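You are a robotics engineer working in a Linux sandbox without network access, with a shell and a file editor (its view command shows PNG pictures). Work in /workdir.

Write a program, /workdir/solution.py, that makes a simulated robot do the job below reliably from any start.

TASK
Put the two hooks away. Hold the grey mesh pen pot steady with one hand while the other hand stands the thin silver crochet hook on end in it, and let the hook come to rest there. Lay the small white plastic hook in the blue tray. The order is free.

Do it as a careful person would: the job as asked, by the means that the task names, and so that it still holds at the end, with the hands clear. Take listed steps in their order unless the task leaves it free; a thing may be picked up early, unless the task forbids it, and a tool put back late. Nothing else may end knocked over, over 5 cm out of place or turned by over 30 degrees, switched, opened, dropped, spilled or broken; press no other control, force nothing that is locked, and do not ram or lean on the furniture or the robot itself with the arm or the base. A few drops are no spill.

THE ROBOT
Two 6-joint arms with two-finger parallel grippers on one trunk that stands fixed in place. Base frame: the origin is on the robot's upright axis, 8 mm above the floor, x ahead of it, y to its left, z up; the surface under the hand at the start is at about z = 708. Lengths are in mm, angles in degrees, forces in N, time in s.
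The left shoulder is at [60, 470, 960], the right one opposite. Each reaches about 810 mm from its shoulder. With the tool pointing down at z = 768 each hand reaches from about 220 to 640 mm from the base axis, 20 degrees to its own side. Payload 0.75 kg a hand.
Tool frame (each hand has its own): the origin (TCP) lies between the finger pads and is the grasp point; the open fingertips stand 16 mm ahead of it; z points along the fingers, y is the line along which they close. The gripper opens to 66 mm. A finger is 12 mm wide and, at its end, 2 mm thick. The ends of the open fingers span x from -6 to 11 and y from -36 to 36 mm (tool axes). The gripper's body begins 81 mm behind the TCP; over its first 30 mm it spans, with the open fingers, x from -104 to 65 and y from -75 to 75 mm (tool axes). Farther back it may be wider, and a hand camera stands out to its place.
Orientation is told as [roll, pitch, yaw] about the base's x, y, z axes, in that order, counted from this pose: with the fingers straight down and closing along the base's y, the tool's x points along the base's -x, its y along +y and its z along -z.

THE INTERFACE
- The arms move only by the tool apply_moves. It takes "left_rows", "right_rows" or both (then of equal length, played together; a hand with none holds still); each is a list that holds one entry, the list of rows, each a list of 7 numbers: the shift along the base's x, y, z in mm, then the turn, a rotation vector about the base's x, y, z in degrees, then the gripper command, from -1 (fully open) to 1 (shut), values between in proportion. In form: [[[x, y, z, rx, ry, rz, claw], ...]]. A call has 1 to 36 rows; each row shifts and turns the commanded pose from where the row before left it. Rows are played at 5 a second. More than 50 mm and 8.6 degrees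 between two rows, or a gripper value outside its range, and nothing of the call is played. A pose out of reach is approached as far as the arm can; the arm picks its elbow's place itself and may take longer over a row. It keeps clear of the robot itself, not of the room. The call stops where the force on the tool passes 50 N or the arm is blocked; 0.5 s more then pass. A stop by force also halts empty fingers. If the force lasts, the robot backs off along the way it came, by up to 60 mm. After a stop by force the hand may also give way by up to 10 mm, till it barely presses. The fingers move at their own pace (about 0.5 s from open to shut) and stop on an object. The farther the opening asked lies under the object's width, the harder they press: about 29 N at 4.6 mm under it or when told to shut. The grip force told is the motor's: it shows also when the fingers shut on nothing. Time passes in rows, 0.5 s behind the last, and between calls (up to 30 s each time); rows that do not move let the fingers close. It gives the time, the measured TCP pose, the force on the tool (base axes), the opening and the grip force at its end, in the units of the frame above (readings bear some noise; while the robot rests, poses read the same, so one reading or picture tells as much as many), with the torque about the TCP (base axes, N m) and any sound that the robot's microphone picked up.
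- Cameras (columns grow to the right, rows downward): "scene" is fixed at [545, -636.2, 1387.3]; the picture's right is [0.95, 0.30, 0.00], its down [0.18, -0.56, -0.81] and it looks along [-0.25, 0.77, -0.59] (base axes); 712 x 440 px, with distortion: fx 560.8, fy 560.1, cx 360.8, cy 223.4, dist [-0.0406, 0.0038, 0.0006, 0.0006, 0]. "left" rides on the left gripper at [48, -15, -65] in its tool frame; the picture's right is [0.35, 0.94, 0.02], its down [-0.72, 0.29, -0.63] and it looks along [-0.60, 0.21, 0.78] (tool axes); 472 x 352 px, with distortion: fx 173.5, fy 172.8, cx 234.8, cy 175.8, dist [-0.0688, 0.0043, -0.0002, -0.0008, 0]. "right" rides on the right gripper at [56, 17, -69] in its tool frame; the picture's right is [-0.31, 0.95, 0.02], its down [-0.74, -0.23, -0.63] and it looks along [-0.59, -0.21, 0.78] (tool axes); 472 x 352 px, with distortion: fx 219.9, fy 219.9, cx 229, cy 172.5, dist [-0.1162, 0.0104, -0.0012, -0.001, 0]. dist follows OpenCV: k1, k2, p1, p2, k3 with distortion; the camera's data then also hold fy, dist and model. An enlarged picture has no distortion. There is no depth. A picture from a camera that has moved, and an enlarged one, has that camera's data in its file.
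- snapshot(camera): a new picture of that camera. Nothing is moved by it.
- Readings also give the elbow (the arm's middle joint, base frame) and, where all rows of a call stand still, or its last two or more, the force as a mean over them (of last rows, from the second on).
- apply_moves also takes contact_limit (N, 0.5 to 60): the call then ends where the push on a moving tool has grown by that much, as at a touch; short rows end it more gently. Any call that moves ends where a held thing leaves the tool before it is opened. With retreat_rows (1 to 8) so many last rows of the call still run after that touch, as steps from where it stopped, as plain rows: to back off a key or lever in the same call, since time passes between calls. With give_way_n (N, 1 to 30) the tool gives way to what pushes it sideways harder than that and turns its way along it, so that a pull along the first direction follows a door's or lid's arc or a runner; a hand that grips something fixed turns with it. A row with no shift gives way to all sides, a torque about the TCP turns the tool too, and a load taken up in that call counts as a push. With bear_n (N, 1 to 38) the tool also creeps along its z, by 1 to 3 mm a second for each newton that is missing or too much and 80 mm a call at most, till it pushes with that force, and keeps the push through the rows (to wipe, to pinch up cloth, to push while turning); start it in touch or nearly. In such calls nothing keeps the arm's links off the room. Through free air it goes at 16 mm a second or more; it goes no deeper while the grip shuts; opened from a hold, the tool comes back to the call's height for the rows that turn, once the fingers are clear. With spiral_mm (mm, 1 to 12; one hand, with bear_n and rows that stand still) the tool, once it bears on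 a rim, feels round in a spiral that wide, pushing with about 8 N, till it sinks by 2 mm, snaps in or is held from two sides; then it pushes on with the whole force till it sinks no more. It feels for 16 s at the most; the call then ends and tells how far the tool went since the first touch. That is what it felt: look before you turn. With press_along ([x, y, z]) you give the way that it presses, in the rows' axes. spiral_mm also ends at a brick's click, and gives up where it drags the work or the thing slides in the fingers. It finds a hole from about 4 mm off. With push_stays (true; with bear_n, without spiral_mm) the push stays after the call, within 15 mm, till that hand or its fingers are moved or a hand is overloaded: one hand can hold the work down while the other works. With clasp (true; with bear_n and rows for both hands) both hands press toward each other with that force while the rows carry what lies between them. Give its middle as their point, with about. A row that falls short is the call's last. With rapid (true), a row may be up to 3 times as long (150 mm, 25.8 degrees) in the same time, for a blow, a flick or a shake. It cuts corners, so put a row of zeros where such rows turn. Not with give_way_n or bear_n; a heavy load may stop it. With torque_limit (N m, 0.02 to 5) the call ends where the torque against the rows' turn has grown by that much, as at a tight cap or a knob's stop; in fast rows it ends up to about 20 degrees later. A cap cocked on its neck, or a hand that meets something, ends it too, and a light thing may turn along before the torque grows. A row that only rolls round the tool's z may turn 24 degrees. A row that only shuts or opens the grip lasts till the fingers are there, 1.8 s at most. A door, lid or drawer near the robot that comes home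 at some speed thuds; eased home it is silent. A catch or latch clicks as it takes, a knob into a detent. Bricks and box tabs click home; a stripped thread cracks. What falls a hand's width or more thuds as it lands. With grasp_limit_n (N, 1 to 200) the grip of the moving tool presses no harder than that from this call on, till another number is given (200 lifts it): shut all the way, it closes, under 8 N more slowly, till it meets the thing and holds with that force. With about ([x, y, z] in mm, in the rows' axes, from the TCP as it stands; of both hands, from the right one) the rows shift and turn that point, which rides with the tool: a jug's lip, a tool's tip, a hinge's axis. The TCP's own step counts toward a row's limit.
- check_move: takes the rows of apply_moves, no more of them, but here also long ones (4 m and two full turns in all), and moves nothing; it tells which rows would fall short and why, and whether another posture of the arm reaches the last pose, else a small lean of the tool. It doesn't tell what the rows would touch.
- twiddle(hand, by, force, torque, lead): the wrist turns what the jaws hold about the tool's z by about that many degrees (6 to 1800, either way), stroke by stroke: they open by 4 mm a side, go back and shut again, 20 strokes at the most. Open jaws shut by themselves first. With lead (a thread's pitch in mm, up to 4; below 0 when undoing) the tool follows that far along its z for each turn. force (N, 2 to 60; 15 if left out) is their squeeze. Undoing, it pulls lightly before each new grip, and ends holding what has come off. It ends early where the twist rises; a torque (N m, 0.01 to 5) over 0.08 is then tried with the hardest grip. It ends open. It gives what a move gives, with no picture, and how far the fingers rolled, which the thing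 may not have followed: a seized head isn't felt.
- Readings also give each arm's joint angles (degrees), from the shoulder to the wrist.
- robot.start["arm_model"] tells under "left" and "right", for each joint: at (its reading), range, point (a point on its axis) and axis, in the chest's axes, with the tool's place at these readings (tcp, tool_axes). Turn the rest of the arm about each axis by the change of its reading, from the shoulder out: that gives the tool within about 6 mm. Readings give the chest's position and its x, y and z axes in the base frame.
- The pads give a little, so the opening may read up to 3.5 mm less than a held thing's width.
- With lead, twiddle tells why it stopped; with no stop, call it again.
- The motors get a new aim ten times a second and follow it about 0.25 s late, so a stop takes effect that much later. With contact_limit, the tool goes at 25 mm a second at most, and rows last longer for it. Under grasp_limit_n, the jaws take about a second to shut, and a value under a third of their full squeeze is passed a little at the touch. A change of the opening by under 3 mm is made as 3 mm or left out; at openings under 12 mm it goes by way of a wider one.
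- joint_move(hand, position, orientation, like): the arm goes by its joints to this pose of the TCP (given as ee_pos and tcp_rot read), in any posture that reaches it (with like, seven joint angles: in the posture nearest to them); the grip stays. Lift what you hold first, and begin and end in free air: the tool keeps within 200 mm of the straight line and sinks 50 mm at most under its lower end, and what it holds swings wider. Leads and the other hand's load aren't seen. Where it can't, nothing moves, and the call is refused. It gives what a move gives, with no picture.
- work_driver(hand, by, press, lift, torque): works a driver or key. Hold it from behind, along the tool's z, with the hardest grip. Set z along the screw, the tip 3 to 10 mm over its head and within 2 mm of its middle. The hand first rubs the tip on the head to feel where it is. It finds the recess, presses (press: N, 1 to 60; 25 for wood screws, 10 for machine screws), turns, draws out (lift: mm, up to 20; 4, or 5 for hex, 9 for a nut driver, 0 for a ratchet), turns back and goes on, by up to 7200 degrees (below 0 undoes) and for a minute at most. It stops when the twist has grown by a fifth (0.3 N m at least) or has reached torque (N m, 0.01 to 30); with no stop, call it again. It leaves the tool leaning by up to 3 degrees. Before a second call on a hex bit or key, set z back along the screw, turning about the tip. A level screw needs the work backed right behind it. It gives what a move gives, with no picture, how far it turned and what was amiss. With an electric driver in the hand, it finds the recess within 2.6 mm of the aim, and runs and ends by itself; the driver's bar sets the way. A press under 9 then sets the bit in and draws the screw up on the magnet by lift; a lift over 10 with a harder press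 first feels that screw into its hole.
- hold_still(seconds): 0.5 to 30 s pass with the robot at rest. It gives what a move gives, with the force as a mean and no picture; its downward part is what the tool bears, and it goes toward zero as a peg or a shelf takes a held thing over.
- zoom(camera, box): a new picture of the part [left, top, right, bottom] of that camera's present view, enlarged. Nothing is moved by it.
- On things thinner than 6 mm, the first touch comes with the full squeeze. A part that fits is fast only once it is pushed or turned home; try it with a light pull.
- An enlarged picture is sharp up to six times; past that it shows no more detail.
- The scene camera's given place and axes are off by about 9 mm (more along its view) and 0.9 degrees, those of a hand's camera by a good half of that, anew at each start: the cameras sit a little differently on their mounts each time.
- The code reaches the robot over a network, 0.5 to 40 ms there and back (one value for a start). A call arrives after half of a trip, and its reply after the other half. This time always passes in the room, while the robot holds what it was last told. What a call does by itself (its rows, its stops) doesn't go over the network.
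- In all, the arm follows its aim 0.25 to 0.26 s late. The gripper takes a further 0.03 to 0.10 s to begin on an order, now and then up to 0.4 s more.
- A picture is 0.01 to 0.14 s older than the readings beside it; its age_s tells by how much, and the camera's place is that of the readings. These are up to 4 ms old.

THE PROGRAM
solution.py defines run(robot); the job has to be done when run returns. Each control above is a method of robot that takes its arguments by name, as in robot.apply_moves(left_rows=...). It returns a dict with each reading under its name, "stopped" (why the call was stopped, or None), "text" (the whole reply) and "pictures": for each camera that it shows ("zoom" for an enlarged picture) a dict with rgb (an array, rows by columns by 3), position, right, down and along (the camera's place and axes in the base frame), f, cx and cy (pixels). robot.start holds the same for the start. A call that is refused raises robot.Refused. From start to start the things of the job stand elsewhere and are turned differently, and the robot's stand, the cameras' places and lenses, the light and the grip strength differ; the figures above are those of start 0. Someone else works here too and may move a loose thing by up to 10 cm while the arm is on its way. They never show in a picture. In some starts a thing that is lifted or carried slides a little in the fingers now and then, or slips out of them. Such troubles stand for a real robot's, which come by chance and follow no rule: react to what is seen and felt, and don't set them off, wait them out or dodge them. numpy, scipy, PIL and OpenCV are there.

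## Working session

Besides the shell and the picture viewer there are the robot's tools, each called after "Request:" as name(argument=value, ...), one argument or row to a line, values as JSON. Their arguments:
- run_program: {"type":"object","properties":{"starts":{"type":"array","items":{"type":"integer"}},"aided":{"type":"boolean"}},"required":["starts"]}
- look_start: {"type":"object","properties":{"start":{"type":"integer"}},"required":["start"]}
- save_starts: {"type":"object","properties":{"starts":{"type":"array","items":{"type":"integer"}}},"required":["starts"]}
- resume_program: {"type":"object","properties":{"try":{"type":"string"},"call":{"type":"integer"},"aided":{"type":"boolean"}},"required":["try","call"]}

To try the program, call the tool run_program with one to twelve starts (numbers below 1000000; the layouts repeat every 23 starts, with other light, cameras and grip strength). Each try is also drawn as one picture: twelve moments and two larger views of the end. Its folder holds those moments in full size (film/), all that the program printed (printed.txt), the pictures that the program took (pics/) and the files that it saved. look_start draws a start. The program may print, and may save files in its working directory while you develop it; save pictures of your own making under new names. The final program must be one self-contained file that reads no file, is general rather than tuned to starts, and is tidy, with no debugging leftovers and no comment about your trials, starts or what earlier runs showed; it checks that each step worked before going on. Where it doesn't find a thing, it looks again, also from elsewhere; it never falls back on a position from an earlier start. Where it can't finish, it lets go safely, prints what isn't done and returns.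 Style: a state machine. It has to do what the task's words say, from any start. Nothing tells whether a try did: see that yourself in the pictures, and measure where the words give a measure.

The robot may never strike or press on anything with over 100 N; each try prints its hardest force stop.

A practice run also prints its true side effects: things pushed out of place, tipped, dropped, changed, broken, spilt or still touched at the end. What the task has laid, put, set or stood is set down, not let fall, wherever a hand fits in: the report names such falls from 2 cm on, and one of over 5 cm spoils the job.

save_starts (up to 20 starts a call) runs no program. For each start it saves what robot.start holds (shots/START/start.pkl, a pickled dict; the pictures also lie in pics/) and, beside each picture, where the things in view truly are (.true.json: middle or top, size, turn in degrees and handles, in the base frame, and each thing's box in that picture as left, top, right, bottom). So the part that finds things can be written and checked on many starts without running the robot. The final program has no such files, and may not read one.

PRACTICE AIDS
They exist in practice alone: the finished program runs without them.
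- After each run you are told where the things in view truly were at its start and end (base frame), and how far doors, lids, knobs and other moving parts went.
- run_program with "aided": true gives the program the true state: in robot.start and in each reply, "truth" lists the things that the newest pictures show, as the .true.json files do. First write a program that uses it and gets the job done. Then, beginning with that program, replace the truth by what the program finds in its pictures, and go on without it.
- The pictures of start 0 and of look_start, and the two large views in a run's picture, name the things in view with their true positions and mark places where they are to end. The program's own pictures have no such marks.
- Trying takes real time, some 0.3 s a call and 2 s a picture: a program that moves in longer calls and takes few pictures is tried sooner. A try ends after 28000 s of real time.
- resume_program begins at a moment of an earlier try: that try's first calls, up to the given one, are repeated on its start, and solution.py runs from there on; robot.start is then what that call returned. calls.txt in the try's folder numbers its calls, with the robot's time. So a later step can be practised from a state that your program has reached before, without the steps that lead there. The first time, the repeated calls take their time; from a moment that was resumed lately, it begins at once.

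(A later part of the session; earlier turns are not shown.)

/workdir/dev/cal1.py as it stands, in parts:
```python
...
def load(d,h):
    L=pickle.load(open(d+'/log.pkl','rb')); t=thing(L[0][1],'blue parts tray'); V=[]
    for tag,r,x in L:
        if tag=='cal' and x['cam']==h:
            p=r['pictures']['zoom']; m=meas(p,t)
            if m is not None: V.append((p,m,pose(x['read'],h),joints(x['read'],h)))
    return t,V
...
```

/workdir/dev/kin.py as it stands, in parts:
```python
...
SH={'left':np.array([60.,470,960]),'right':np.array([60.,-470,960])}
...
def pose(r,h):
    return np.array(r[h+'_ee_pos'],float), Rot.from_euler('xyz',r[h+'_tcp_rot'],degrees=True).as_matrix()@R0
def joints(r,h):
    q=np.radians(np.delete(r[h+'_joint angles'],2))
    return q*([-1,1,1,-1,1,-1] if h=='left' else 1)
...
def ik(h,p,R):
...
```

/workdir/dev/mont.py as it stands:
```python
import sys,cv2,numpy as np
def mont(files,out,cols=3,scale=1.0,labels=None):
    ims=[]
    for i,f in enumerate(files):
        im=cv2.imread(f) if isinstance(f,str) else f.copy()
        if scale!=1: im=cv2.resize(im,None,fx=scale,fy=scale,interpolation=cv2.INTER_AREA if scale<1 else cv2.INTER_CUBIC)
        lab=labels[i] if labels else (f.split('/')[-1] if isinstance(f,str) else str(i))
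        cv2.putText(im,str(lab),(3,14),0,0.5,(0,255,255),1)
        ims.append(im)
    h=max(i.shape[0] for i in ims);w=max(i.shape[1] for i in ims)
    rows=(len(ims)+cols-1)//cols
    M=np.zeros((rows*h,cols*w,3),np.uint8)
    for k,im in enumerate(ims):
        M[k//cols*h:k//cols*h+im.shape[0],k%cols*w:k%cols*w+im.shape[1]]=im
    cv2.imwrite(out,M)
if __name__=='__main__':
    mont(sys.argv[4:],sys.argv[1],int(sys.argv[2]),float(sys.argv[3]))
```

View /workdir/tmp/m.png

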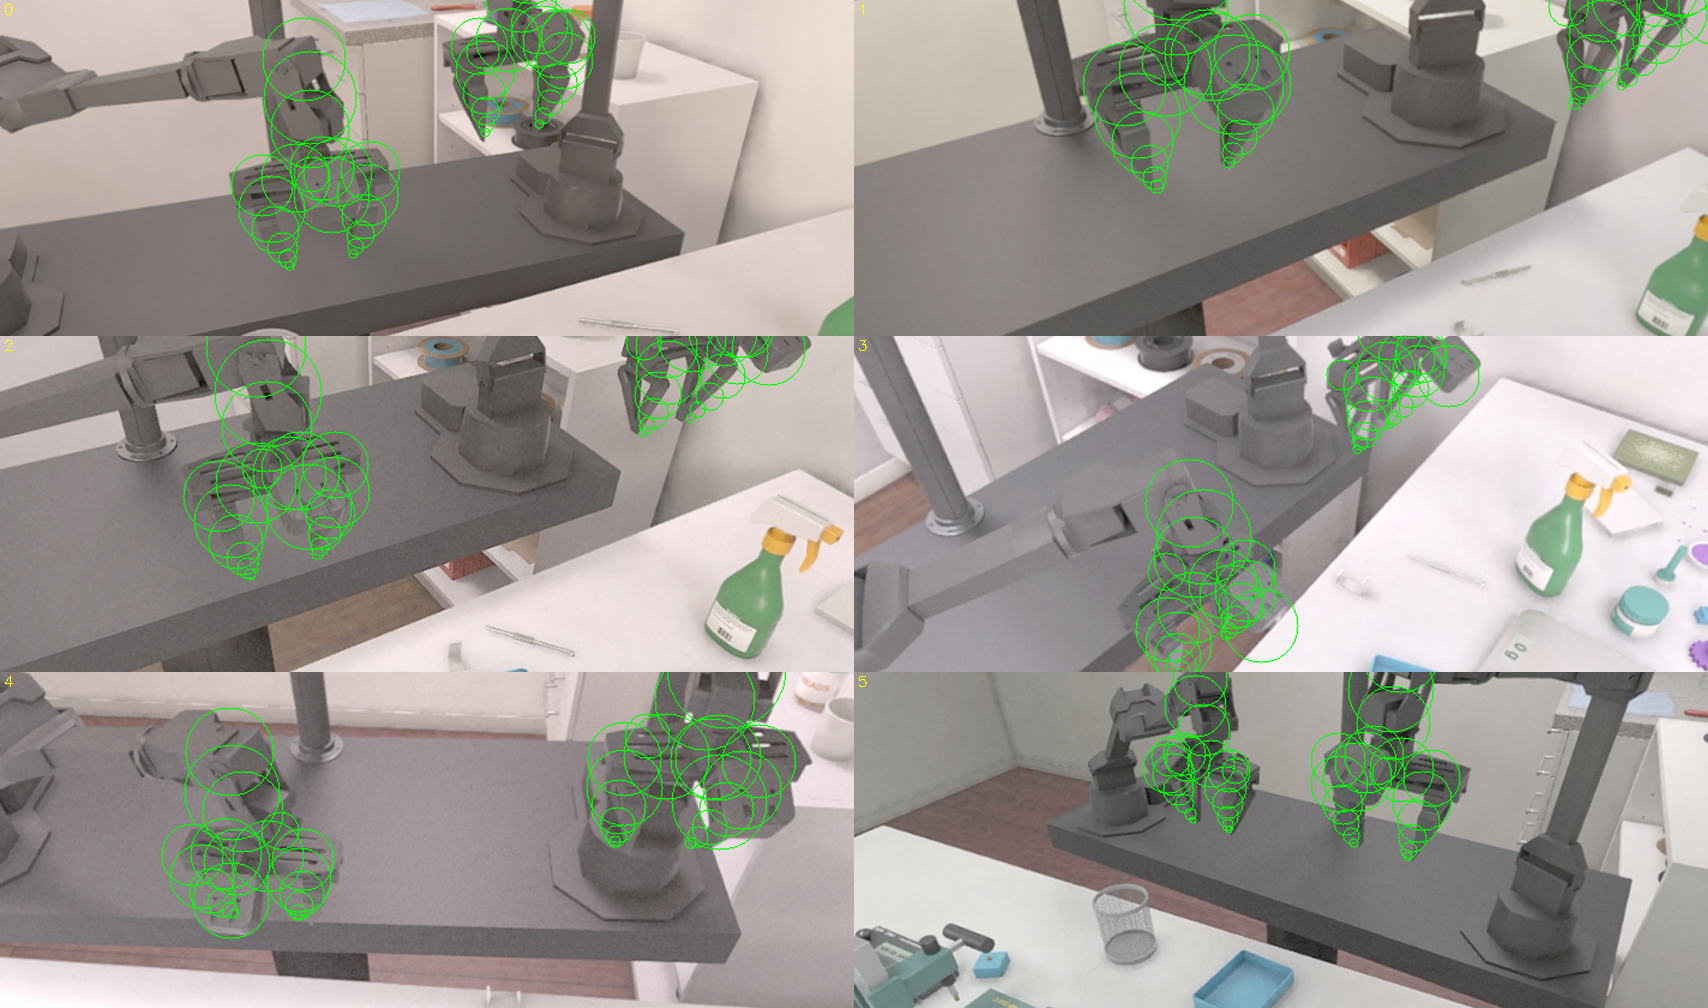

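```bash
cd /workdir; cat > dev/t2.py <<'E'
import sys,glob; sys.path.insert(0,'dev')
from kin import *
np.set_printoptions(precision=2,suppress=True,linewidth=200)
for d in sorted(glob.glob('runs/00[56]*')):
    L=pickle.load(open(d+'/log.pkl','rb'))
    for h in SH:
        D=[];E=[];Q=[];prev=None
        for tag,r,x in L[1:]:
            if x.get('h')!=h: continue
            if tag=='down': break
            qc=ik(h,*x['cmd']); 
            if qc is None: continue
            if prev is not None and tag=='move': dd=np.degrees(qc-prev)
            if tag=='settle': D.append(dd); E.append(np.degrees(qc-joints(r,h))); Q.append(qc)
            prev=qc
        if not D: continue
        D=np.array(D);E=np.array(E)
        print(d,h)
        for sg in(1,-1):
            M=np.where(D*sg>3,E,np.nan); print('   ',sg,np.nanmean(M,0),'sd',np.nanstd(M,0))
E
python3 dev/t2.py 2>/dev/null
```

```text
runs/005_start19 left
    1 [ 0.42 -0.07  0.63  0.78 -0.66 -0.49] sd [0.47 0.59 0.45 2.04 0.85 1.75]
    -1 [-0.37 -0.93  0.21 -0.93 -0.38  0.32] sd [0.79 0.7  0.81 0.98 0.8  1.31]
runs/005_start19 right
    1 [ 0.64  0.73  1.7  -0.74 -1.76 -3.26] sd [0.19 0.8  0.58 1.44 2.76 3.8 ]
    -1 [ 0.13 -2.16  1.58 -5.18 -1.32 -1.58] sd [0.52 0.61 4.82 1.67 1.23 5.24]
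runs/005_start2 left
    1 [ 0.16  0.48  0.47 -0.69 -0.53 -0.08] sd [0.55 0.41 0.58 1.32 1.18 0.45]
    -1 [ 0.51 -1.13 -0.27 -0.8  -0.82  0.68] sd [0.56 0.56 1.12 1.8  0.82 1.44]
runs/005_start2 right
    1 [ 0.43  0.59  1.9  -1.48 -1.39  2.  ] sd [0.24 0.48 1.39 2.74 0.34 2.85]
    -1 [ 0.16 -1.64  0.15 -2.61 -2.05  2.19] sd [0.53 0.56 1.08 1.75 1.98 2.04]
runs/005_start7 left
    1 [ 0.3   0.43  0.85  1.   -0.22 -0.77] sd [0.41 0.49 1.07 1.39 0.63 1.3 ]
    -1 [-0.13 -1.19 -0.21 -0.97 -0.9   0.64] sd [0.44 0.51 0.61 1.34 1.16 1.66]
runs/005_start7 right
    1 [ 0.16 -0.95  0.44  0.26 -1.21 -0.83] sd [0.31 1.04 0.39 1.57 1.98 1.09]
    -1 [-0.04 -1.46  1.41  1.06 -0.88 -0.24] sd [0.4  0.24 2.04 1.07 0.77 1.67]
```

```bash
cd /workdir; cat > dev/t2.py <<'E'
import sys,glob; sys.path.insert(0,'dev')
from kin import *
np.set_printoptions(precision=1,suppress=True,linewidth=200)
for d,h in (('runs/005_start19','right'),('runs/006_start3','left')):
    L=pickle.load(open(d+'/log.pkl','rb')); prev=None; n=0
    for tag,r,x in L[1:]:
            if x.get('h')!=h: continue
            qc=ik(h,*x['cmd']); 
            if qc is None: continue
            p,R=pose(r,h)
            if prev is not None and tag=='move' and abs(qc-prev).max()>0.01 and n<16: n+=1; print(tag,np.degrees(qc-prev).round(),np.degrees(qc-joints(r,h)),p-x['cmd'][0],Rot.from_matrix(R@x['cmd'][1].T).as_rotvec(degrees=True),[k for k in r if k not in L[0][1] and 'allow' not in k and 'mean' not in k])
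            prev=qc
    print()
E
python3 dev/t2.py 2>/dev/null
```

```text
move [ 35.  67. -68.  13. -15. -16.] [ 0.4  1.7 -2.3 -1.1 -0.4 -0.1] [-4.  -6.   5.2] [ 0.   1.4 -0.2] []
move [ 22. -40.  77. -51. -60. -40.] [ 0.9 -1.4  2.8 -7.7 -3.4  7.8] [ 3.6 -0.  -4.7] [-2.8  2.4 -0.2] []
move [-10.  41. -70.  34.  46.  36.] [ 0.4  0.9 -0.6 -1.6 -0.8  1.5] [-3.3 -3.2  5.8] [0.1 1.2 1.1] []
move [  0.  -1. -12.   1.  13. -50.] [ 0.5 -6.4 11.1 -1.6 -6.5 -6.6] [ 0.9  2.2 -9.3] [ 0.5  4.1 -6.5] ['right hand out of reach, approached as far as the arm can']
move [ 17. -15.  57. -48. -44.  39.] [ 0.8 -2.9  1.5 -3.9 -0.4 -3.2] [  2.2  -2.4 -26.2] [ 0.8  4.8 -5.2] []
move [-11.   9. -29.  40.  25. 147.] [-0.6 -0.3 -0.7  1.7  0.3 -7.7] [-1.6 -1.2 -6.2] [ 0.7  0.3 -6.4] []
move [  -5.   -2.  -14.    4.   15. -147.] [ 0.6 -2.3  0.1 -1.8  0.1 -6.2] [  1.1   1.7 -24.2] [ 0.2  4.  -6.2] []
move [ 14. -21.  59. -42. -49. -37.] [ 0.6 -2.6  1.8 -4.7 -1.8 -2.9] [  1.9  -1.6 -20. ] [ 0.3  5.4 -6. ] []
move [-62. -38.  -0.  48.  68.  68.] [ 0.7 -1.2  0.5 -0.8  0.7 -5.9] [ 6.5  1.6 -3.3] [ 0.6  0.4 -6.5] []

move [ -0.   9.   7.   0. -16.  -0.] [ 0.4  1.1 -0.1 -0.4 -0.3  0.5] [-0.1 -0.8  6. ] [ 0.3 -0.7 -0.1] []
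move [ 0. -8. -4. -0. 12.  0.] [ 0.1 -0.5 -1.1 -0.5  0.1  0.3] [-7.3  2.4 -7.6] [ 0.7  1.3 -0.1] []
move [  0.  -8. -11.  -0.  20.   0.] [ 0.1 -0.8 -0.6 -0.5 -0.1  0.3] [-2.6  1.3 -7.4] [0.7 1.3 0.1] []
move [ -30.    7.   34. -174.  -18.  245.] [-1.3  1.2  0.3 -2.9  0.5  2. ] [0.1 0.8 8.3] [-0.7 -0.4 -1.2] []
move [  30.   -7.  -34.  174.   18. -245.] [ 0.3 -0.5 -0.8  0.   0.2 -0.1] [-3.8 -1.4 -7.1] [ 0.2  1.1 -0.4] []
move [ -0.  14.  14.   0. -28.   0.] [ 0.   1.7 -0.5 -0.2 -0.3  0.2] [-0.9  0.7  7.5] [ 0.1 -1.  -0. ] []
move [ 0.  3.  1.  0. -4.  0.] [ 0.1  1.9 -0.7 -0.3 -0.3  0.2] [-1.3  0.6  8.4] [ 0.1 -1.1 -0. ] []
move [  0. -16. -14.  -0.  29.   0.] [ 0.1 -0.2 -1.1 -0.5  0.2  0.4] [-4.2  1.9 -6.9] [0.7 1.  0.1] []
move [ 11.  10.  -1. -17.   3.  18.] [ 0.1  1.7 -1.2 -0.7  0.4  0.4] [-5.1  1.4  3.8] [ 0.8 -0.8  0.1] []
move [  0.   9.   6.  -2. -14.   5.] [-0.2  1.9 -0.4 -0.4 -0.5  0.4] [-1.   1.9  9.4] [ 0.4 -0.9  0.2] []
move [ 0. -8. -3.  2. 10. -4.] [-0.2 -0.3 -1.3 -0.3  0.4 -0.1] [-7.5  1.5 -6.8] [0.3 1.2 0.1] []
move [  0.  -8. -10.   1.  18.  -6.] [-0.1 -0.6 -1.1 -0.2  0.5 -0. ] [-3.2  1.3 -8.6] [0.3 1.2 0.3] []
move [ -41.  -10.   32. -149.  -65.  222.] [-0.7 -0.6  0.3 -4.8  0.   4.3] [ 0.9 -0.1 -4.1] [ 0.2  0.8 -0.7] []
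move [  41.   10.  -32.  149.   65. -222.] [-0.1  1.2 -0.8  0.2  0.  -0.3] [-4.2 -0.3  3.3] [-0.1 -0.6 -0.1] []
move [ -0.  13.  13.  -3. -25.   8.] [-0.3  1.8 -0.3 -0.2 -0.6  0.1] [-0.7  1.8  8.8] [ 0.2 -0.9  0.1] []
move [ 0.  2.  1. -1. -3.  1.] [-0.3  1.7 -0.5 -0.2 -0.2  0.1] [-0.7  2.2  7.8] [ 0.2 -0.9  0.2] []
```

```bash
cd /workdir; cat > dev/t3.py <<'E'
import json,cv2,numpy as np
def bal(rgb):
    f=rgb.reshape(-1,3)[::7].astype(np.float32); hi=f.max(1); lo=f.min(1)
    ok=(lo>=np.percentile(lo,70))&(hi<250)&(lo>0.65*hi)
    w=np.median(f[ok],0) if ok.sum()>50 else np.ones(3)*200
    return cv2.cvtColor((rgb/w).astype(np.float32),cv2.COLOR_RGB2HSV),w
S={};W=[]
for s in range(40):
    for c in['scene','left','right']:
        hsv,w=bal(cv2.GaussianBlur(cv2.imread(f'shots/{s}/pics/000_{c}.png'),(0,0),0.7)[...,::-1]); W.append(w/w.mean())
        for t in json.load(open(f'shots/{s}/pics/000_{c}.true.json'))['things']:
            if t['name'] in('blue parts tray','insert press','plate cleaner bottle','blue mounting block','lid') and 'centre' in t:
                l,tp,r,b=np.maximum(t['box'],0); x=hsv[tp:b,l:r].reshape(-1,3); x=x[(x[:,1]>0.3)&(x[:,2]>0.2)&(x[:,0]>90)&(x[:,0]<230)]
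                if len(x)>60: S.setdefault(t['name'],[]).append(np.median(x,0))
np.set_printoptions(precision=2,suppress=True)
for n,v in S.items(): print(n,len(v)); print(np.percentile(v,[0,5,50,95,100],axis=0).T)
print(np.min(W,0),np.max(W,0))
E
python3 dev/t3.py
```

```text
Traceback (most recent call last):
  File "/workdir/dev/t3.py", line 13, in <module>
    l,tp,r,b=np.maximum(t['box'],0); x=hsv[tp:b,l:r].reshape(-1,3); x=x[(x[:,1]>0.3)&(x[:,2]>0.2)&(x[:,0]>90)&(x[:,0]<230)]
                        ~^^^^^^^
KeyError: 'box'
```

```bash
cd /workdir; sed -i "s/and 'centre' in t:/and 'centre' in t and 'box' in t:/" dev/t3.py; python3 dev/t3.py
```

```text
blue parts tray 104
[[193.89 196.79 201.28 204.94 206.7 ]
 [  0.47   0.52   0.59   0.65   0.66]
 [  0.57   0.62   0.75   0.92   0.97]]
plate cleaner bottle 69
[[114.62 115.8  122.29 129.08 130.54]
 [  0.32   0.35   0.46   0.51   0.52]
 [  0.31   0.37   0.48   0.58   0.65]]
insert press 48
[[160.34 167.6  173.21 182.21 194.16]
 [  0.3    0.31   0.32   0.34   0.49]
 [  0.32   0.34   0.45   0.55   0.6 ]]
blue mounting block 35
[[191.83 193.89 199.7  203.48 205.17]
 [  0.4    0.46   0.53   0.6    0.61]
 [  0.53   0.59   0.74   0.99   1.13]]
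lid 18
[[163.76 164.2  171.43 179.95 183.71]
 [  0.43   0.44   0.47   0.52   0.53]
 [  0.47   0.49   0.58   0.82   0.84]]
[0.92 0.96 0.89] [1.12 1.08 1.06]
```

```bash
cd /workdir; mkdir -p dev/src; cat > dev/src/10_base.py <<'E'
"""Put the two hooks away.

The left hand lays the white hook in the blue tray. Then the right hand holds the pen pot
by its rim while the left hand stands the crochet hook in it.

Lengths are in mm and angles in radians; places are given in the base frame.
"""
import itertools

import cv2
import numpy as np
from scipy import ndimage
from scipy.optimize import least_squares
from scipy.spatial.transform import Rotation

DEG = np.pi / 180
UP = np.array([0.0, 0.0, 1.0])


class Setback(Exception):
    """A step did not work."""


# --------------------------------------------------------------------------------------
# Geometry and kinematics
# --------------------------------------------------------------------------------------

SHOULDER = {"left": np.array([60.0, 470.0, 960.0]), "right": np.array([60.0, -470.0, 960.0])}
UPPER_ARM, FOREARM, HAND, ELBOW_SET = 305.9, 300.0, 199.7, 11.25 * DEG
JOINT_LOW = np.array([-110, -75, 36, -150, 14, -165]) * DEG
JOINT_HIGH = np.array([110, 64, 168, 150, 120, 165]) * DEG
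FULL_GAP = 66.0
TIP_AHEAD, TIP_HALF_WIDTH = 16.0, 6.0

# Balls (x, y, z, radius; tool frame) that cover one finger and the gripper's body.
FINGER_BALLS = np.array([(0, 1, 10, 6), (-4, 3, -1, 10), (-10, 7, -19, 16), (-14, 12, -42, 24),
                         (-20, 14, -68, 32)], float)
BODY_BALLS = np.array([(-15, 54, -92, 30), (-15, -54, -92, 30), (-15, 20, -95, 34),
                       (-15, -20, -95, 34), (-82, 0, -106, 36), (-45, 0, -115, 30),
                       (0, 0, -135, 38), (-15, 0, -170, 42), (0, 0, -200, 38)], float)


def unit(v):
    return v / np.maximum(np.linalg.norm(v, axis=-1, keepdims=True), 1e-9)


def bearing(v):
    """The angle of a vector about the upright."""
    return np.arctan2(v[..., 1], v[..., 0])


def level(angle):
    """The level unit vector with this bearing."""
    return np.stack([np.cos(angle), np.sin(angle), np.zeros_like(angle)], -1)


def turn(axis, angle):
    """Rotation matrices about "x", "y" or "z"."""
    k = "xyz".index(axis)
    i, j = (k + 1) % 3, (k + 2) % 3
    m = np.zeros(np.shape(angle) + (3, 3))
    m[..., k, k] = 1
    m[..., i, i] = m[..., j, j] = np.cos(angle)
    m[..., j, i] = np.sin(angle)
    m[..., i, j] = -np.sin(angle)
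    return m


def rotation(vector):
    return Rotation.from_rotvec(vector).as_matrix()


def tool_axes(heading, tilt, roll=0.0):
    """Tool axes whose fingers lean by tilt from straight down toward heading."""
    return turn("z", heading) @ turn("y", np.pi - np.asarray(tilt)) @ turn("z", roll)


def choices(*values):
    """Every combination of the given values, as one flat array for each of them."""
    return [a.ravel() for a in np.meshgrid(*values, indexing="ij")]


def forward(side, q):
    """Elbow, wrist, TCP and tool axes at these joint angles."""
    waist = turn("z", q[..., 0])
    elbow = SHOULDER[side] + (waist @ turn("y", q[..., 1] + ELBOW_SET))[..., 2] * UPPER_ARM
    fore = waist @ turn("y", q[..., 1] + q[..., 2])
    wrist = elbow + fore[..., 2] * FOREARM
    axes = fore @ turn("z", q[..., 3]) @ turn("y", q[..., 4]) @ turn("z", q[..., 5])
    return elbow, wrist, wrist + axes[..., 2] * HAND, axes


def inverse(side, tcp, axes):
    """Joint angles for a tool pose; see slack for whether the arm can take them."""
    wrist = tcp - axes[..., 2] * HAND - SHOULDER[side]
    cosine = ((wrist ** 2).sum(-1) - UPPER_ARM ** 2 - FOREARM ** 2) / (2 * UPPER_ARM * FOREARM)
    bend = np.arccos(np.clip(cosine, -1, 1))
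    rise = (np.arctan2(np.hypot(wrist[..., 0], wrist[..., 1]), wrist[..., 2])
            - np.arctan2(FOREARM * np.sin(bend), UPPER_ARM + FOREARM * np.cos(bend)))
    rest = np.swapaxes(turn("z", bearing(wrist)) @ turn("y", rise + bend), -1, -2) @ axes
    return np.stack([bearing(wrist), rise - ELBOW_SET, bend + ELBOW_SET,
                     np.arctan2(rest[..., 1, 2], rest[..., 0, 2]),
                     np.arccos(np.clip(rest[..., 2, 2], -1, 1)),
                     np.arctan2(rest[..., 2, 1], -rest[..., 2, 0])], -1)


def slack(q):
    """How far the joints are from the nearest end of the range that is used."""
    return np.minimum(q - JOINT_LOW, JOINT_HIGH - q).min(-1)


def ball_gap(a, b):
    """The least distance between two sets of balls."""
    apart = np.linalg.norm(a[..., :, None, :3] - b[..., None, :, :3], axis=-1)
    return (apart - a[..., :, None, 3] - b[..., None, :, 3]).min((-1, -2))


E
cat > dev/src/20_view.py <<'E'
# --------------------------------------------------------------------------------------
# Pictures
# --------------------------------------------------------------------------------------

def sample(image, uv):
    """The image's values at these pixel places; zero outside of it."""
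    flat = np.asarray(uv, np.float32).reshape(-1, 2)
    grid = np.resize(flat, (len(flat) // 1024 + 1, 1024, 2))
    values = cv2.remap(image, np.clip(grid, -9, 30000), None, cv2.INTER_LINEAR)
    return values.reshape(-1, *image.shape[2:])[:len(flat)].reshape(uv.shape[:-1] + image.shape[2:])


def blur(image, sigma):
    return cv2.GaussianBlur(image, (0, 0), sigma)


class View:
    """A picture without distortion, with the place of its camera."""

    def __init__(self, camera, picture):
        self.camera = camera
        self.rgb = np.asarray(picture["rgb"], np.float32)
        self.size = np.array(self.rgb.shape[1::-1])
        self.f = float(picture["f"])
        self.centre = np.array([picture["cx"], picture["cy"]], float)
        if picture.get("dist") is not None:
            ideal = np.array([[self.f, 0, self.centre[0]], [0, self.f, self.centre[1]], [0, 0, 1]])
            self.rgb = cv2.undistort(self.rgb, *lens_of(picture), None, ideal)
        self.position = np.array(picture["position"], float)
        self.axes = np.column_stack([picture["right"], picture["down"], picture["along"]])
        self.as_told = self.position, self.axes

    def project(self, points):
        local = (points - self.position) @ self.axes
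        return self.centre + self.f * local[..., :2] / np.maximum(local[..., 2:], 1.0)

    def rays(self, uv):
        return ((uv - self.centre) / self.f) @ self.axes[:, :2].T + self.axes[:, 2]

    def at_height(self, uv, z):
        rays = self.rays(uv)
        return self.position + rays * (z - self.position[2]) / np.minimum(rays[..., 2:], -1e-3)

    def pixels_per_mm(self, point):
        return self.f / max((point - self.position) @ self.axes[:, 2], 1.0)

    def shows(self, uv, border=2):
        return ((uv >= border) & (uv <= self.size - 1 - border)).all(-1)

    def colours(self):
        """Hue (degrees), saturation and value, with the white table as the reference."""
        pixels = self.rgb.reshape(-1, 3)[::7]
        low, high = pixels.min(1), pixels.max(1)
        pale = (low > 0.65 * high) & (high < 250) & (low > 0.5 * np.percentile(low, 95))
        white = np.median(pixels[pale], 0) if pale.sum() > 50 else np.full(3, 200.0)
        return cv2.cvtColor((blur(self.rgb, 0.8) / white).astype(np.float32), cv2.COLOR_RGB2HSV)


def lens_of(picture):
    matrix = np.array([[picture["f"], 0, picture["cx"]],
                       [0, picture.get("fy", picture["f"]), picture["cy"]], [0, 0, 1]], float)
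    return matrix, np.array(picture.get("dist", np.zeros(5)), float)


def tinted(colours, low, high):
    """Where the hue lies between low and high."""
    hue, saturation, value = np.moveaxis(colours, -1, 0)
    return (hue > low) & (hue < high) & (saturation > 0.24) & (value > 0.2)


E
cat > dev/src/30_tray.py <<'E'
# --------------------------------------------------------------------------------------
# The tray, and the calibration of arms and cameras on it
# --------------------------------------------------------------------------------------

TRAY_HUES = (186, 216)


class Tray:
    """Place of the middle of its underside, yaw, length and its slight lean about x and y."""
    WIDTH, HEIGHT, CORNER, FLOOR = 0.769, 0.215, 0.07, 0.023  # shares of its length
    USUAL_LENGTH = 127.0

    def __init__(self, values):
        self.values = np.array(values, float)
        self.place, self.yaw, self.length = self.values[:3], values[3], values[4]
        self.axes = rotation([values[5], values[6], 0]) @ turn("z", self.yaw)
        self.half = np.array([0.5, self.WIDTH / 2]) * self.length
        self.top = self.place[2] + self.HEIGHT * self.length

    def hull_points(self):
        angles = np.concatenate([np.linspace(0.001, 0.999, 6) + k for k in range(4)]) * np.pi / 2
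        out = level(angles)
        corners = np.sign(out) * [0.5 - self.CORNER, self.WIDTH / 2 - self.CORNER, 0]
        rings = [corners + out * (self.CORNER - inset) + UP * z
                 for inset, z in ((0.012, 0), (0, 0.015), (0, self.HEIGHT - 0.008),
                                  (0.006, self.HEIGHT))]
        return self.place + self.length * np.concatenate(rings) @ self.axes.T

    def misfit(self, view, outline):
        """How far each outline point lies outside of the tray's picture, and which way."""
        uv = view.project(self.hull_points())
        hull = uv[cv2.convexHull(uv.astype(np.float32), returnPoints=False)[:, 0]]
        normals = unit(np.roll(hull, -1, 0) - hull)[:, ::-1] * [1, -1]
        beyond = outline @ normals.T - (hull * normals).sum(1)
        return beyond.max(1), normals[beyond.argmax(1)]


def blue_patches(view):
    """The convex outlines of the tray-coloured patches, the largest first."""
    mask = tinted(view.colours(), *TRAY_HUES).astype(np.uint8)
    mask = cv2.morphologyEx(mask, cv2.MORPH_OPEN, np.ones((3, 3), np.uint8))
    contours = cv2.findContours(mask, cv2.RETR_EXTERNAL, cv2.CHAIN_APPROX_SIMPLE)[0]
    contours = sorted((c for c in contours if cv2.contourArea(c) > 150),
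                      key=cv2.contourArea, reverse=True)
    return [cv2.convexHull(c)[:, 0].astype(np.float32) for c in contours]


def trace_outline(view, patch, count=90):
    """Exact points on a blue patch's edge, but for where something dark hides it."""
    loop = np.vstack([patch, patch[:1]])
    way = np.concatenate([[0], np.cumsum(np.linalg.norm(np.diff(loop, axis=0), axis=1))])
    at = np.linspace(0, way[-1], count, endpoint=False)
    points = np.column_stack([np.interp(at, way, loop[:, k]) for k in (0, 1)])
    normals = unit(np.roll(points, -1, 0) - np.roll(points, 1, 0))[:, ::-1] * [1, -1]
    steps = np.arange(-5, 5.1, 0.25)
    across = sample(blur(view.rgb, 0.7), points[:, None] + normals[:, None] * steps[:, None])
    blue = across[..., 2] - across[..., 0]
    inner, outer = blue[:, 6:10].mean(1), blue[:, -6:].mean(1)
    share = np.clip((blue - outer[:, None]) / np.maximum(inner - outer, 1)[:, None], 0, 1)
    edge = steps[8] + 0.25 * ((share[:, 8:] > 0.5).sum(1) - 0.5)
    clear = ((inner - outer > 15) & (across[:, -1, 0] > across[:, 8, 0] + 15)
             & view.shows(points, 6))
    return (points + normals * edge[:, None])[clear]


def tray_from_patch(view, patch, z):
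    """The tray on a table at height z that best fills the patch, and its misfit in mm."""
    rim = view.at_height(patch, z + Tray.HEIGHT * Tray.USUAL_LENGTH / 2)
    (x, y), (a, b), angle = cv2.minAreaRect(rim[:, :2].astype(np.float32))
    outline = trace_outline(view, patch)
    if len(outline) < 35:
        return None, np.inf

    def tray(v):
        return Tray([v[0], v[1], z, v[2], v[3], 0, 0])

    fits = [least_squares(lambda v: tray(v).misfit(view, outline)[0],
                          [x, y, (angle + quarter) * DEG, max(a, b) * 0.92],
                          x_scale=[1, 1, 0.02, 1], loss="soft_l1", max_nfev=20)
            for quarter in (0, 90)]
    best = min(fits, key=lambda fit: fit.cost)
    return tray(best.x), np.abs(best.fun).mean() / view.pixels_per_mm(tray(best.x).place)


def spot_tray(view, expected, within):
    """The tray and its outline in this view, if it shows near where it is expected."""
    for patch in blue_patches(view)[:4]:
        if np.linalg.norm(view.at_height(patch.mean(0), expected.top)[:2]
                          - expected.place[:2]) < within + 40:
            tray, misfit = tray_from_patch(view, patch, expected.place[2])
            if misfit < 3 and abs(tray.length / expected.length - 1) < 0.25:
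                return tray, trace_outline(view, patch)
    return None, None


def search_tray(view):
    """The tray and its outline when nothing but its shape and usual size are known."""
    found = []
    for patch in blue_patches(view)[:6]:
        tray, misfit = tray_from_patch(view, patch, view.position[2] - 400)
        if tray is not None:
            scale = Tray.USUAL_LENGTH / tray.length
            place = view.position + (tray.place - view.position) * scale
            if 150 < place[0] < 850 and abs(place[1]) < 800 and 550 < place[2] < 980:
                found.append((misfit * scale, Tray([*place, tray.yaw, Tray.USUAL_LENGTH, 0, 0]),
                              trace_outline(view, patch)))
    found = [entry for entry in found if entry[0] < 2]
    return min(found, key=lambda entry: entry[0])[1:] if found else (None, None)


class Calibration:
    """The errors of the joint readings and of the cameras' places, fitted together with the
    tray to its outlines in pictures from many sides. The tray gives the table's height."""
    MOUNT = {"scene": slice(0, 6), "left": slice(6, 12), "right": slice(12, 18)}
    JOINTS = {"left": slice(18, 24), "right": slice(24, 30)}
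    SPREAD = np.array([8, 8, 10] + [0.7 * DEG] * 3 + ([5] * 3 + [0.4 * DEG] * 3) * 2
                      + [angle * DEG for angle in (0.8, 0.5, 0.6, 2, 2, 2.5)] * 2)

    def __init__(self, start):
        self.errors = np.zeros(30)
        self.sightings = []
        self.tray = None
        self.mounts = {}
        for side in SHOULDER:
            tcp, axes = read_pose(start, side)
            view = View(side, start["pictures"][side])
            self.mounts[side] = axes.T @ (view.position - tcp), axes.T @ view.axes

    def joint_errors(self, side):
        return self.errors[self.JOINTS[side]]

    def mount(self, side):
        """The hand camera's place and axes in the tool frame."""
        return self.shifted(side, *self.mounts[side])

    def shifted(self, camera, position, axes):
        error = self.errors[self.MOUNT[camera]]
        return position + axes @ error[:3], axes @ rotation(error[3:])

    def place(self, view):
        """Give the view its camera's true place."""
        position, axes = view.as_told
        if view.camera in SHOULDER:
            offset, lean = self.mounts[view.camera]
            tool = axes @ lean.T
            q = inverse(view.camera, position - tool @ offset, tool)
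            tcp, tool = forward(view.camera, q + self.joint_errors(view.camera))[2:]
            position, axes = tcp + tool @ offset, tool @ lean
        view.position, view.axes = self.shifted(view.camera, position, axes)
        return view

    def residuals(self, values):
        self.errors, self.tray = values[:30], Tray(values[30:])
        parts = [self.errors / self.SPREAD, [(self.tray.length - Tray.USUAL_LENGTH) / 10],
                 values[35:] / (0.7 * DEG)]
        for view, outline in self.sightings:
            off, normals = self.tray.misfit(self.place(view), outline)
            play = 0.1 * DEG * view.f  # each picture may be shifted by this much as a whole
            shift = np.linalg.solve(normals.T @ normals + np.eye(2) / play ** 2, normals.T @ off)
            parts += [(off - normals @ shift) / 1.5, shift / play]
        return np.concatenate(parts)

    def add(self, view, outline):
        self.sightings.append((view, outline))
        fit = least_squares(self.residuals, np.concatenate([self.errors, self.tray.values]),
                            x_scale=np.concatenate([self.SPREAD, [9, 9, 9, DEG, 3, DEG, DEG]]),
                            loss="soft_l1", max_nfev=25, ftol=1e-4)
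        self.residuals(fit.x)


def read_pose(reading, side):
    """TCP and tool axes as the motors tell them."""
    lean = Rotation.from_euler("xyz", reading[side + "_tcp_rot"], degrees=True).as_matrix()
    return np.array(reading[side + "_ee_pos"], float), lean @ np.diag([-1.0, 1.0, -1.0])


E
cat > dev/build.py <<'E'
import glob,sys
src=''.join(open(f).read() for f in sorted(glob.glob('/workdir/dev/src/*.py')))
src=src.rstrip('\n')+'\n'
open('/workdir/dev/core.py','w').write(src)
if len(sys.argv)>1:
    extra=''.join('\n\n'+open('/workdir/dev/'+a+'.py').read() for a in sys.argv[1:] if a!='final')
    open('/workdir/solution.py','w').write(src+extra)
E
python3 dev/build.py
cat > dev/util.py <<'E'
import sys,json,pickle,glob,time,os
sys.path.insert(0,'/workdir/dev')
from core import *
from mont import mont
np.set_printoptions(precision=1,suppress=True,linewidth=200)
def shot(s):
    d=pickle.load(open(f'/workdir/shots/{s}/start.pkl','rb')); T=[]
    for c in ['scene','left','right']: T+=json.load(open(f'/workdir/shots/{s}/pics/000_{c}.true.json'))['things']
    d['truth']=T; return d
def thing(r,n,key='centre'):
    for t in r.get('truth') or []:
        if t['name']==n and key in t: return t
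def bgr(v): return np.clip(v.rgb[...,::-1],0,255).astype(np.uint8).copy()
E
cat > dev/t4.py <<'E'
from util import *
for s in range(40):
    d=shot(s); t0=time.time(); tt=thing(d,'blue parts tray','top'); T=np.array(tt['top'])-[0,0,3]
    cal=Calibration(d); v=View('scene',d['pictures']['scene']); cal.tray,o=search_tray(v)
    if o is None: print(s,'NONE'); continue
    e0=cal.tray.place-T; cal.add(v,o); n=[len(o)]
    for h in SHOULDER:
        v=cal.place(View(h,d['pictures'][h])); t,o=search_tray(v)
        if o is not None and np.linalg.norm(t.place-cal.tray.place)<180: cal.add(v,o); n.append(len(o))
        else: n.append(None if o is None else 'far')
    print(s,n,e0,cal.tray.place-T,round(cal.tray.length-tt['size'][1]*1.122,1),round(time.time()-t0,1))
E
python3 dev/t4.py
```

```text
0 [90, 90, 79] [-24.3 121.1 -75.7] [-5.4 -2.4 13.3] -4.9 0.6
1 [90, 90, 63] [-3.2  0.6 22.6] [-6.1  3.7 -0.9] -1.7 0.5
2 [90, 79, 59] [12.  20.  25.6] [-0.7  6.2 -4. ] -2.5 0.4
3 [90, 72, 55] [ 1.8 -5.4  6.5] [ 0.7 -5.1 14.3] -4.4 0.4
4 [90, 90, 52] [-32.3 -76.4 -65.7] [ 0.  -5.9  2.7] -1.6 0.5
5 [90, 79, None] [  3.8  32.9 -15.4] [12.6  6.5 -1.9] -1.0 0.2
6 [90, None, None] [  4.8 -54.5  50.9] [  5.4 -54.4  51.5] -11.0 0.1
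7 [90, 62, None] [17.8 -5.9 47.9] [ 1.6 -1.4  3. ] -3.2 0.3
8 [90, 57, 90] [-25.7  29.6 -45.4] [  7.5   4.8 -16.5] 1.3 0.4
9 [90, 71, 90] [-5.9  5.7 12.5] [-1.8  2.5  1.3] -2.3 0.4
10 [90, 72, 53] [ 7.4 -0.9  3.6] [ 7.  -0.4 -7.5] 0.1 0.4
11 [81, 74, 49] [1.  8.4 0.9] [ 0.4 -1.1  2.5] -0.7 0.4
12 [90, 89, 56] [-20.   14.6 -16.1] [-2.4  0.6  5.9] -0.8 0.5
13 [90, 90, 58] [  2.8 -16.9  45.4] [-4.9 -3.2  9. ] -2.0 0.4
14 [88, 53, 54] [  2.7 -28.1  51.9] [-6.6  5.7  2.6] 2.5 0.6
15 [90, 81, 60] [-52.7  37.  -62.6] [-10.1   1.   12.4] -3.5 0.4
16 [90, 90, 90] [-21.3  17.4 -52. ] [6.1 0.7 3.2] -1.7 0.5
17 [90, 84, 64] [-10.5  13.   37.8] [17.5  4.1 -5.6] 1.2 0.4
18 [90, 90, None] [-62.7  70.7 -47. ] [ 5.5 -5.5 39.1] -5.6 0.3
19 [90, 75, 81] [-40.3   4.4 -54.6] [-8.3 -2.5 -4.4] 0.4 0.4
20 [90, 90, 63] [  5.1 -11.4  15.5] [-7.   0.4  4.1] -2.5 0.4
21 [90, 90, 75] [ 48.2 -28.8  74.5] [  6.1   0.6 -13.1] 1.2 0.5
22 [90, 90, None] [-9.4 -2.1 -9.5] [-1.6 -1.   7.6] -4.0 0.2
23 [90, 90, 73] [-43.  -73.7 -78.9] [-2.6 -7.7 -0.7] 0.8 0.4
24 [90, 77, 37] [ 17.8 -10.   21.2] [ 7.2 -2.6  1.6] -1.0 0.4
25 [90, 90, 64] [ 15.9 -10.8  28.3] [ 1.   3.1 11.5] -3.2 0.5
26 [81, 74, 57] [  3.5 -19.8  27.7] [ -1.2  -1.4 -10.6] 1.5 0.5
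27 [90, 76, None] [ 96.7 -19.5 -87.8] [  5.8  -1.5 -11.4] 0.2 0.3
28 [88, 81, 54] [-30.5  -9.3 -29.9] [-6.7 -0.7  5.7] -1.0 0.5
29 [90, 36, 'far'] [ 56.7 -27.5  55.6] [ 49.9 -19.9  39.7] -8.7 0.4
30 [88, 72, 52] [ 13.3 -20.1  49. ] [-2.5  6.3 -0.7] -0.8 0.4
31 [90, 90, 78] [-48.4  16.  -65.8] [ 7.   1.9 19.2] -4.7 0.4
32 [79, 64, 86] [-8.2  1.7  5. ] [-3.9 -6.5  7.1] -3.4 0.5
33 [90, 76, 52] [-11.7  11.3  -9.3] [  0.    9.4 -11.5] -1.3 0.5
34 [90, 77, None] [-11.6  -2.    5.5] [ 4.1 -3.2 20.2] -3.3 0.2
35 [90, 90, 52] [  0.2  12.  -13.9] [-0.4  0.8 -7.5] 1.5 0.4
36 [90, 48, 58] [ 2.8 -0.9 29.7] [-3.6  1.1  9.1] -2.8 0.4
37 [86, 53, 49] [ 12.4 -18.5  33.6] [ -2.6   1.6 -12.8] 1.0 0.5
38 [90, 86, 77] [ 55.8   8.3 -76.3] [ 0.6  7.3 -1.2] 0.2 0.5
39 [90, 90, None] [-35.6  21.8 -73.6] [  9.5 -14.2  -3. ] -2.4 0.3
```

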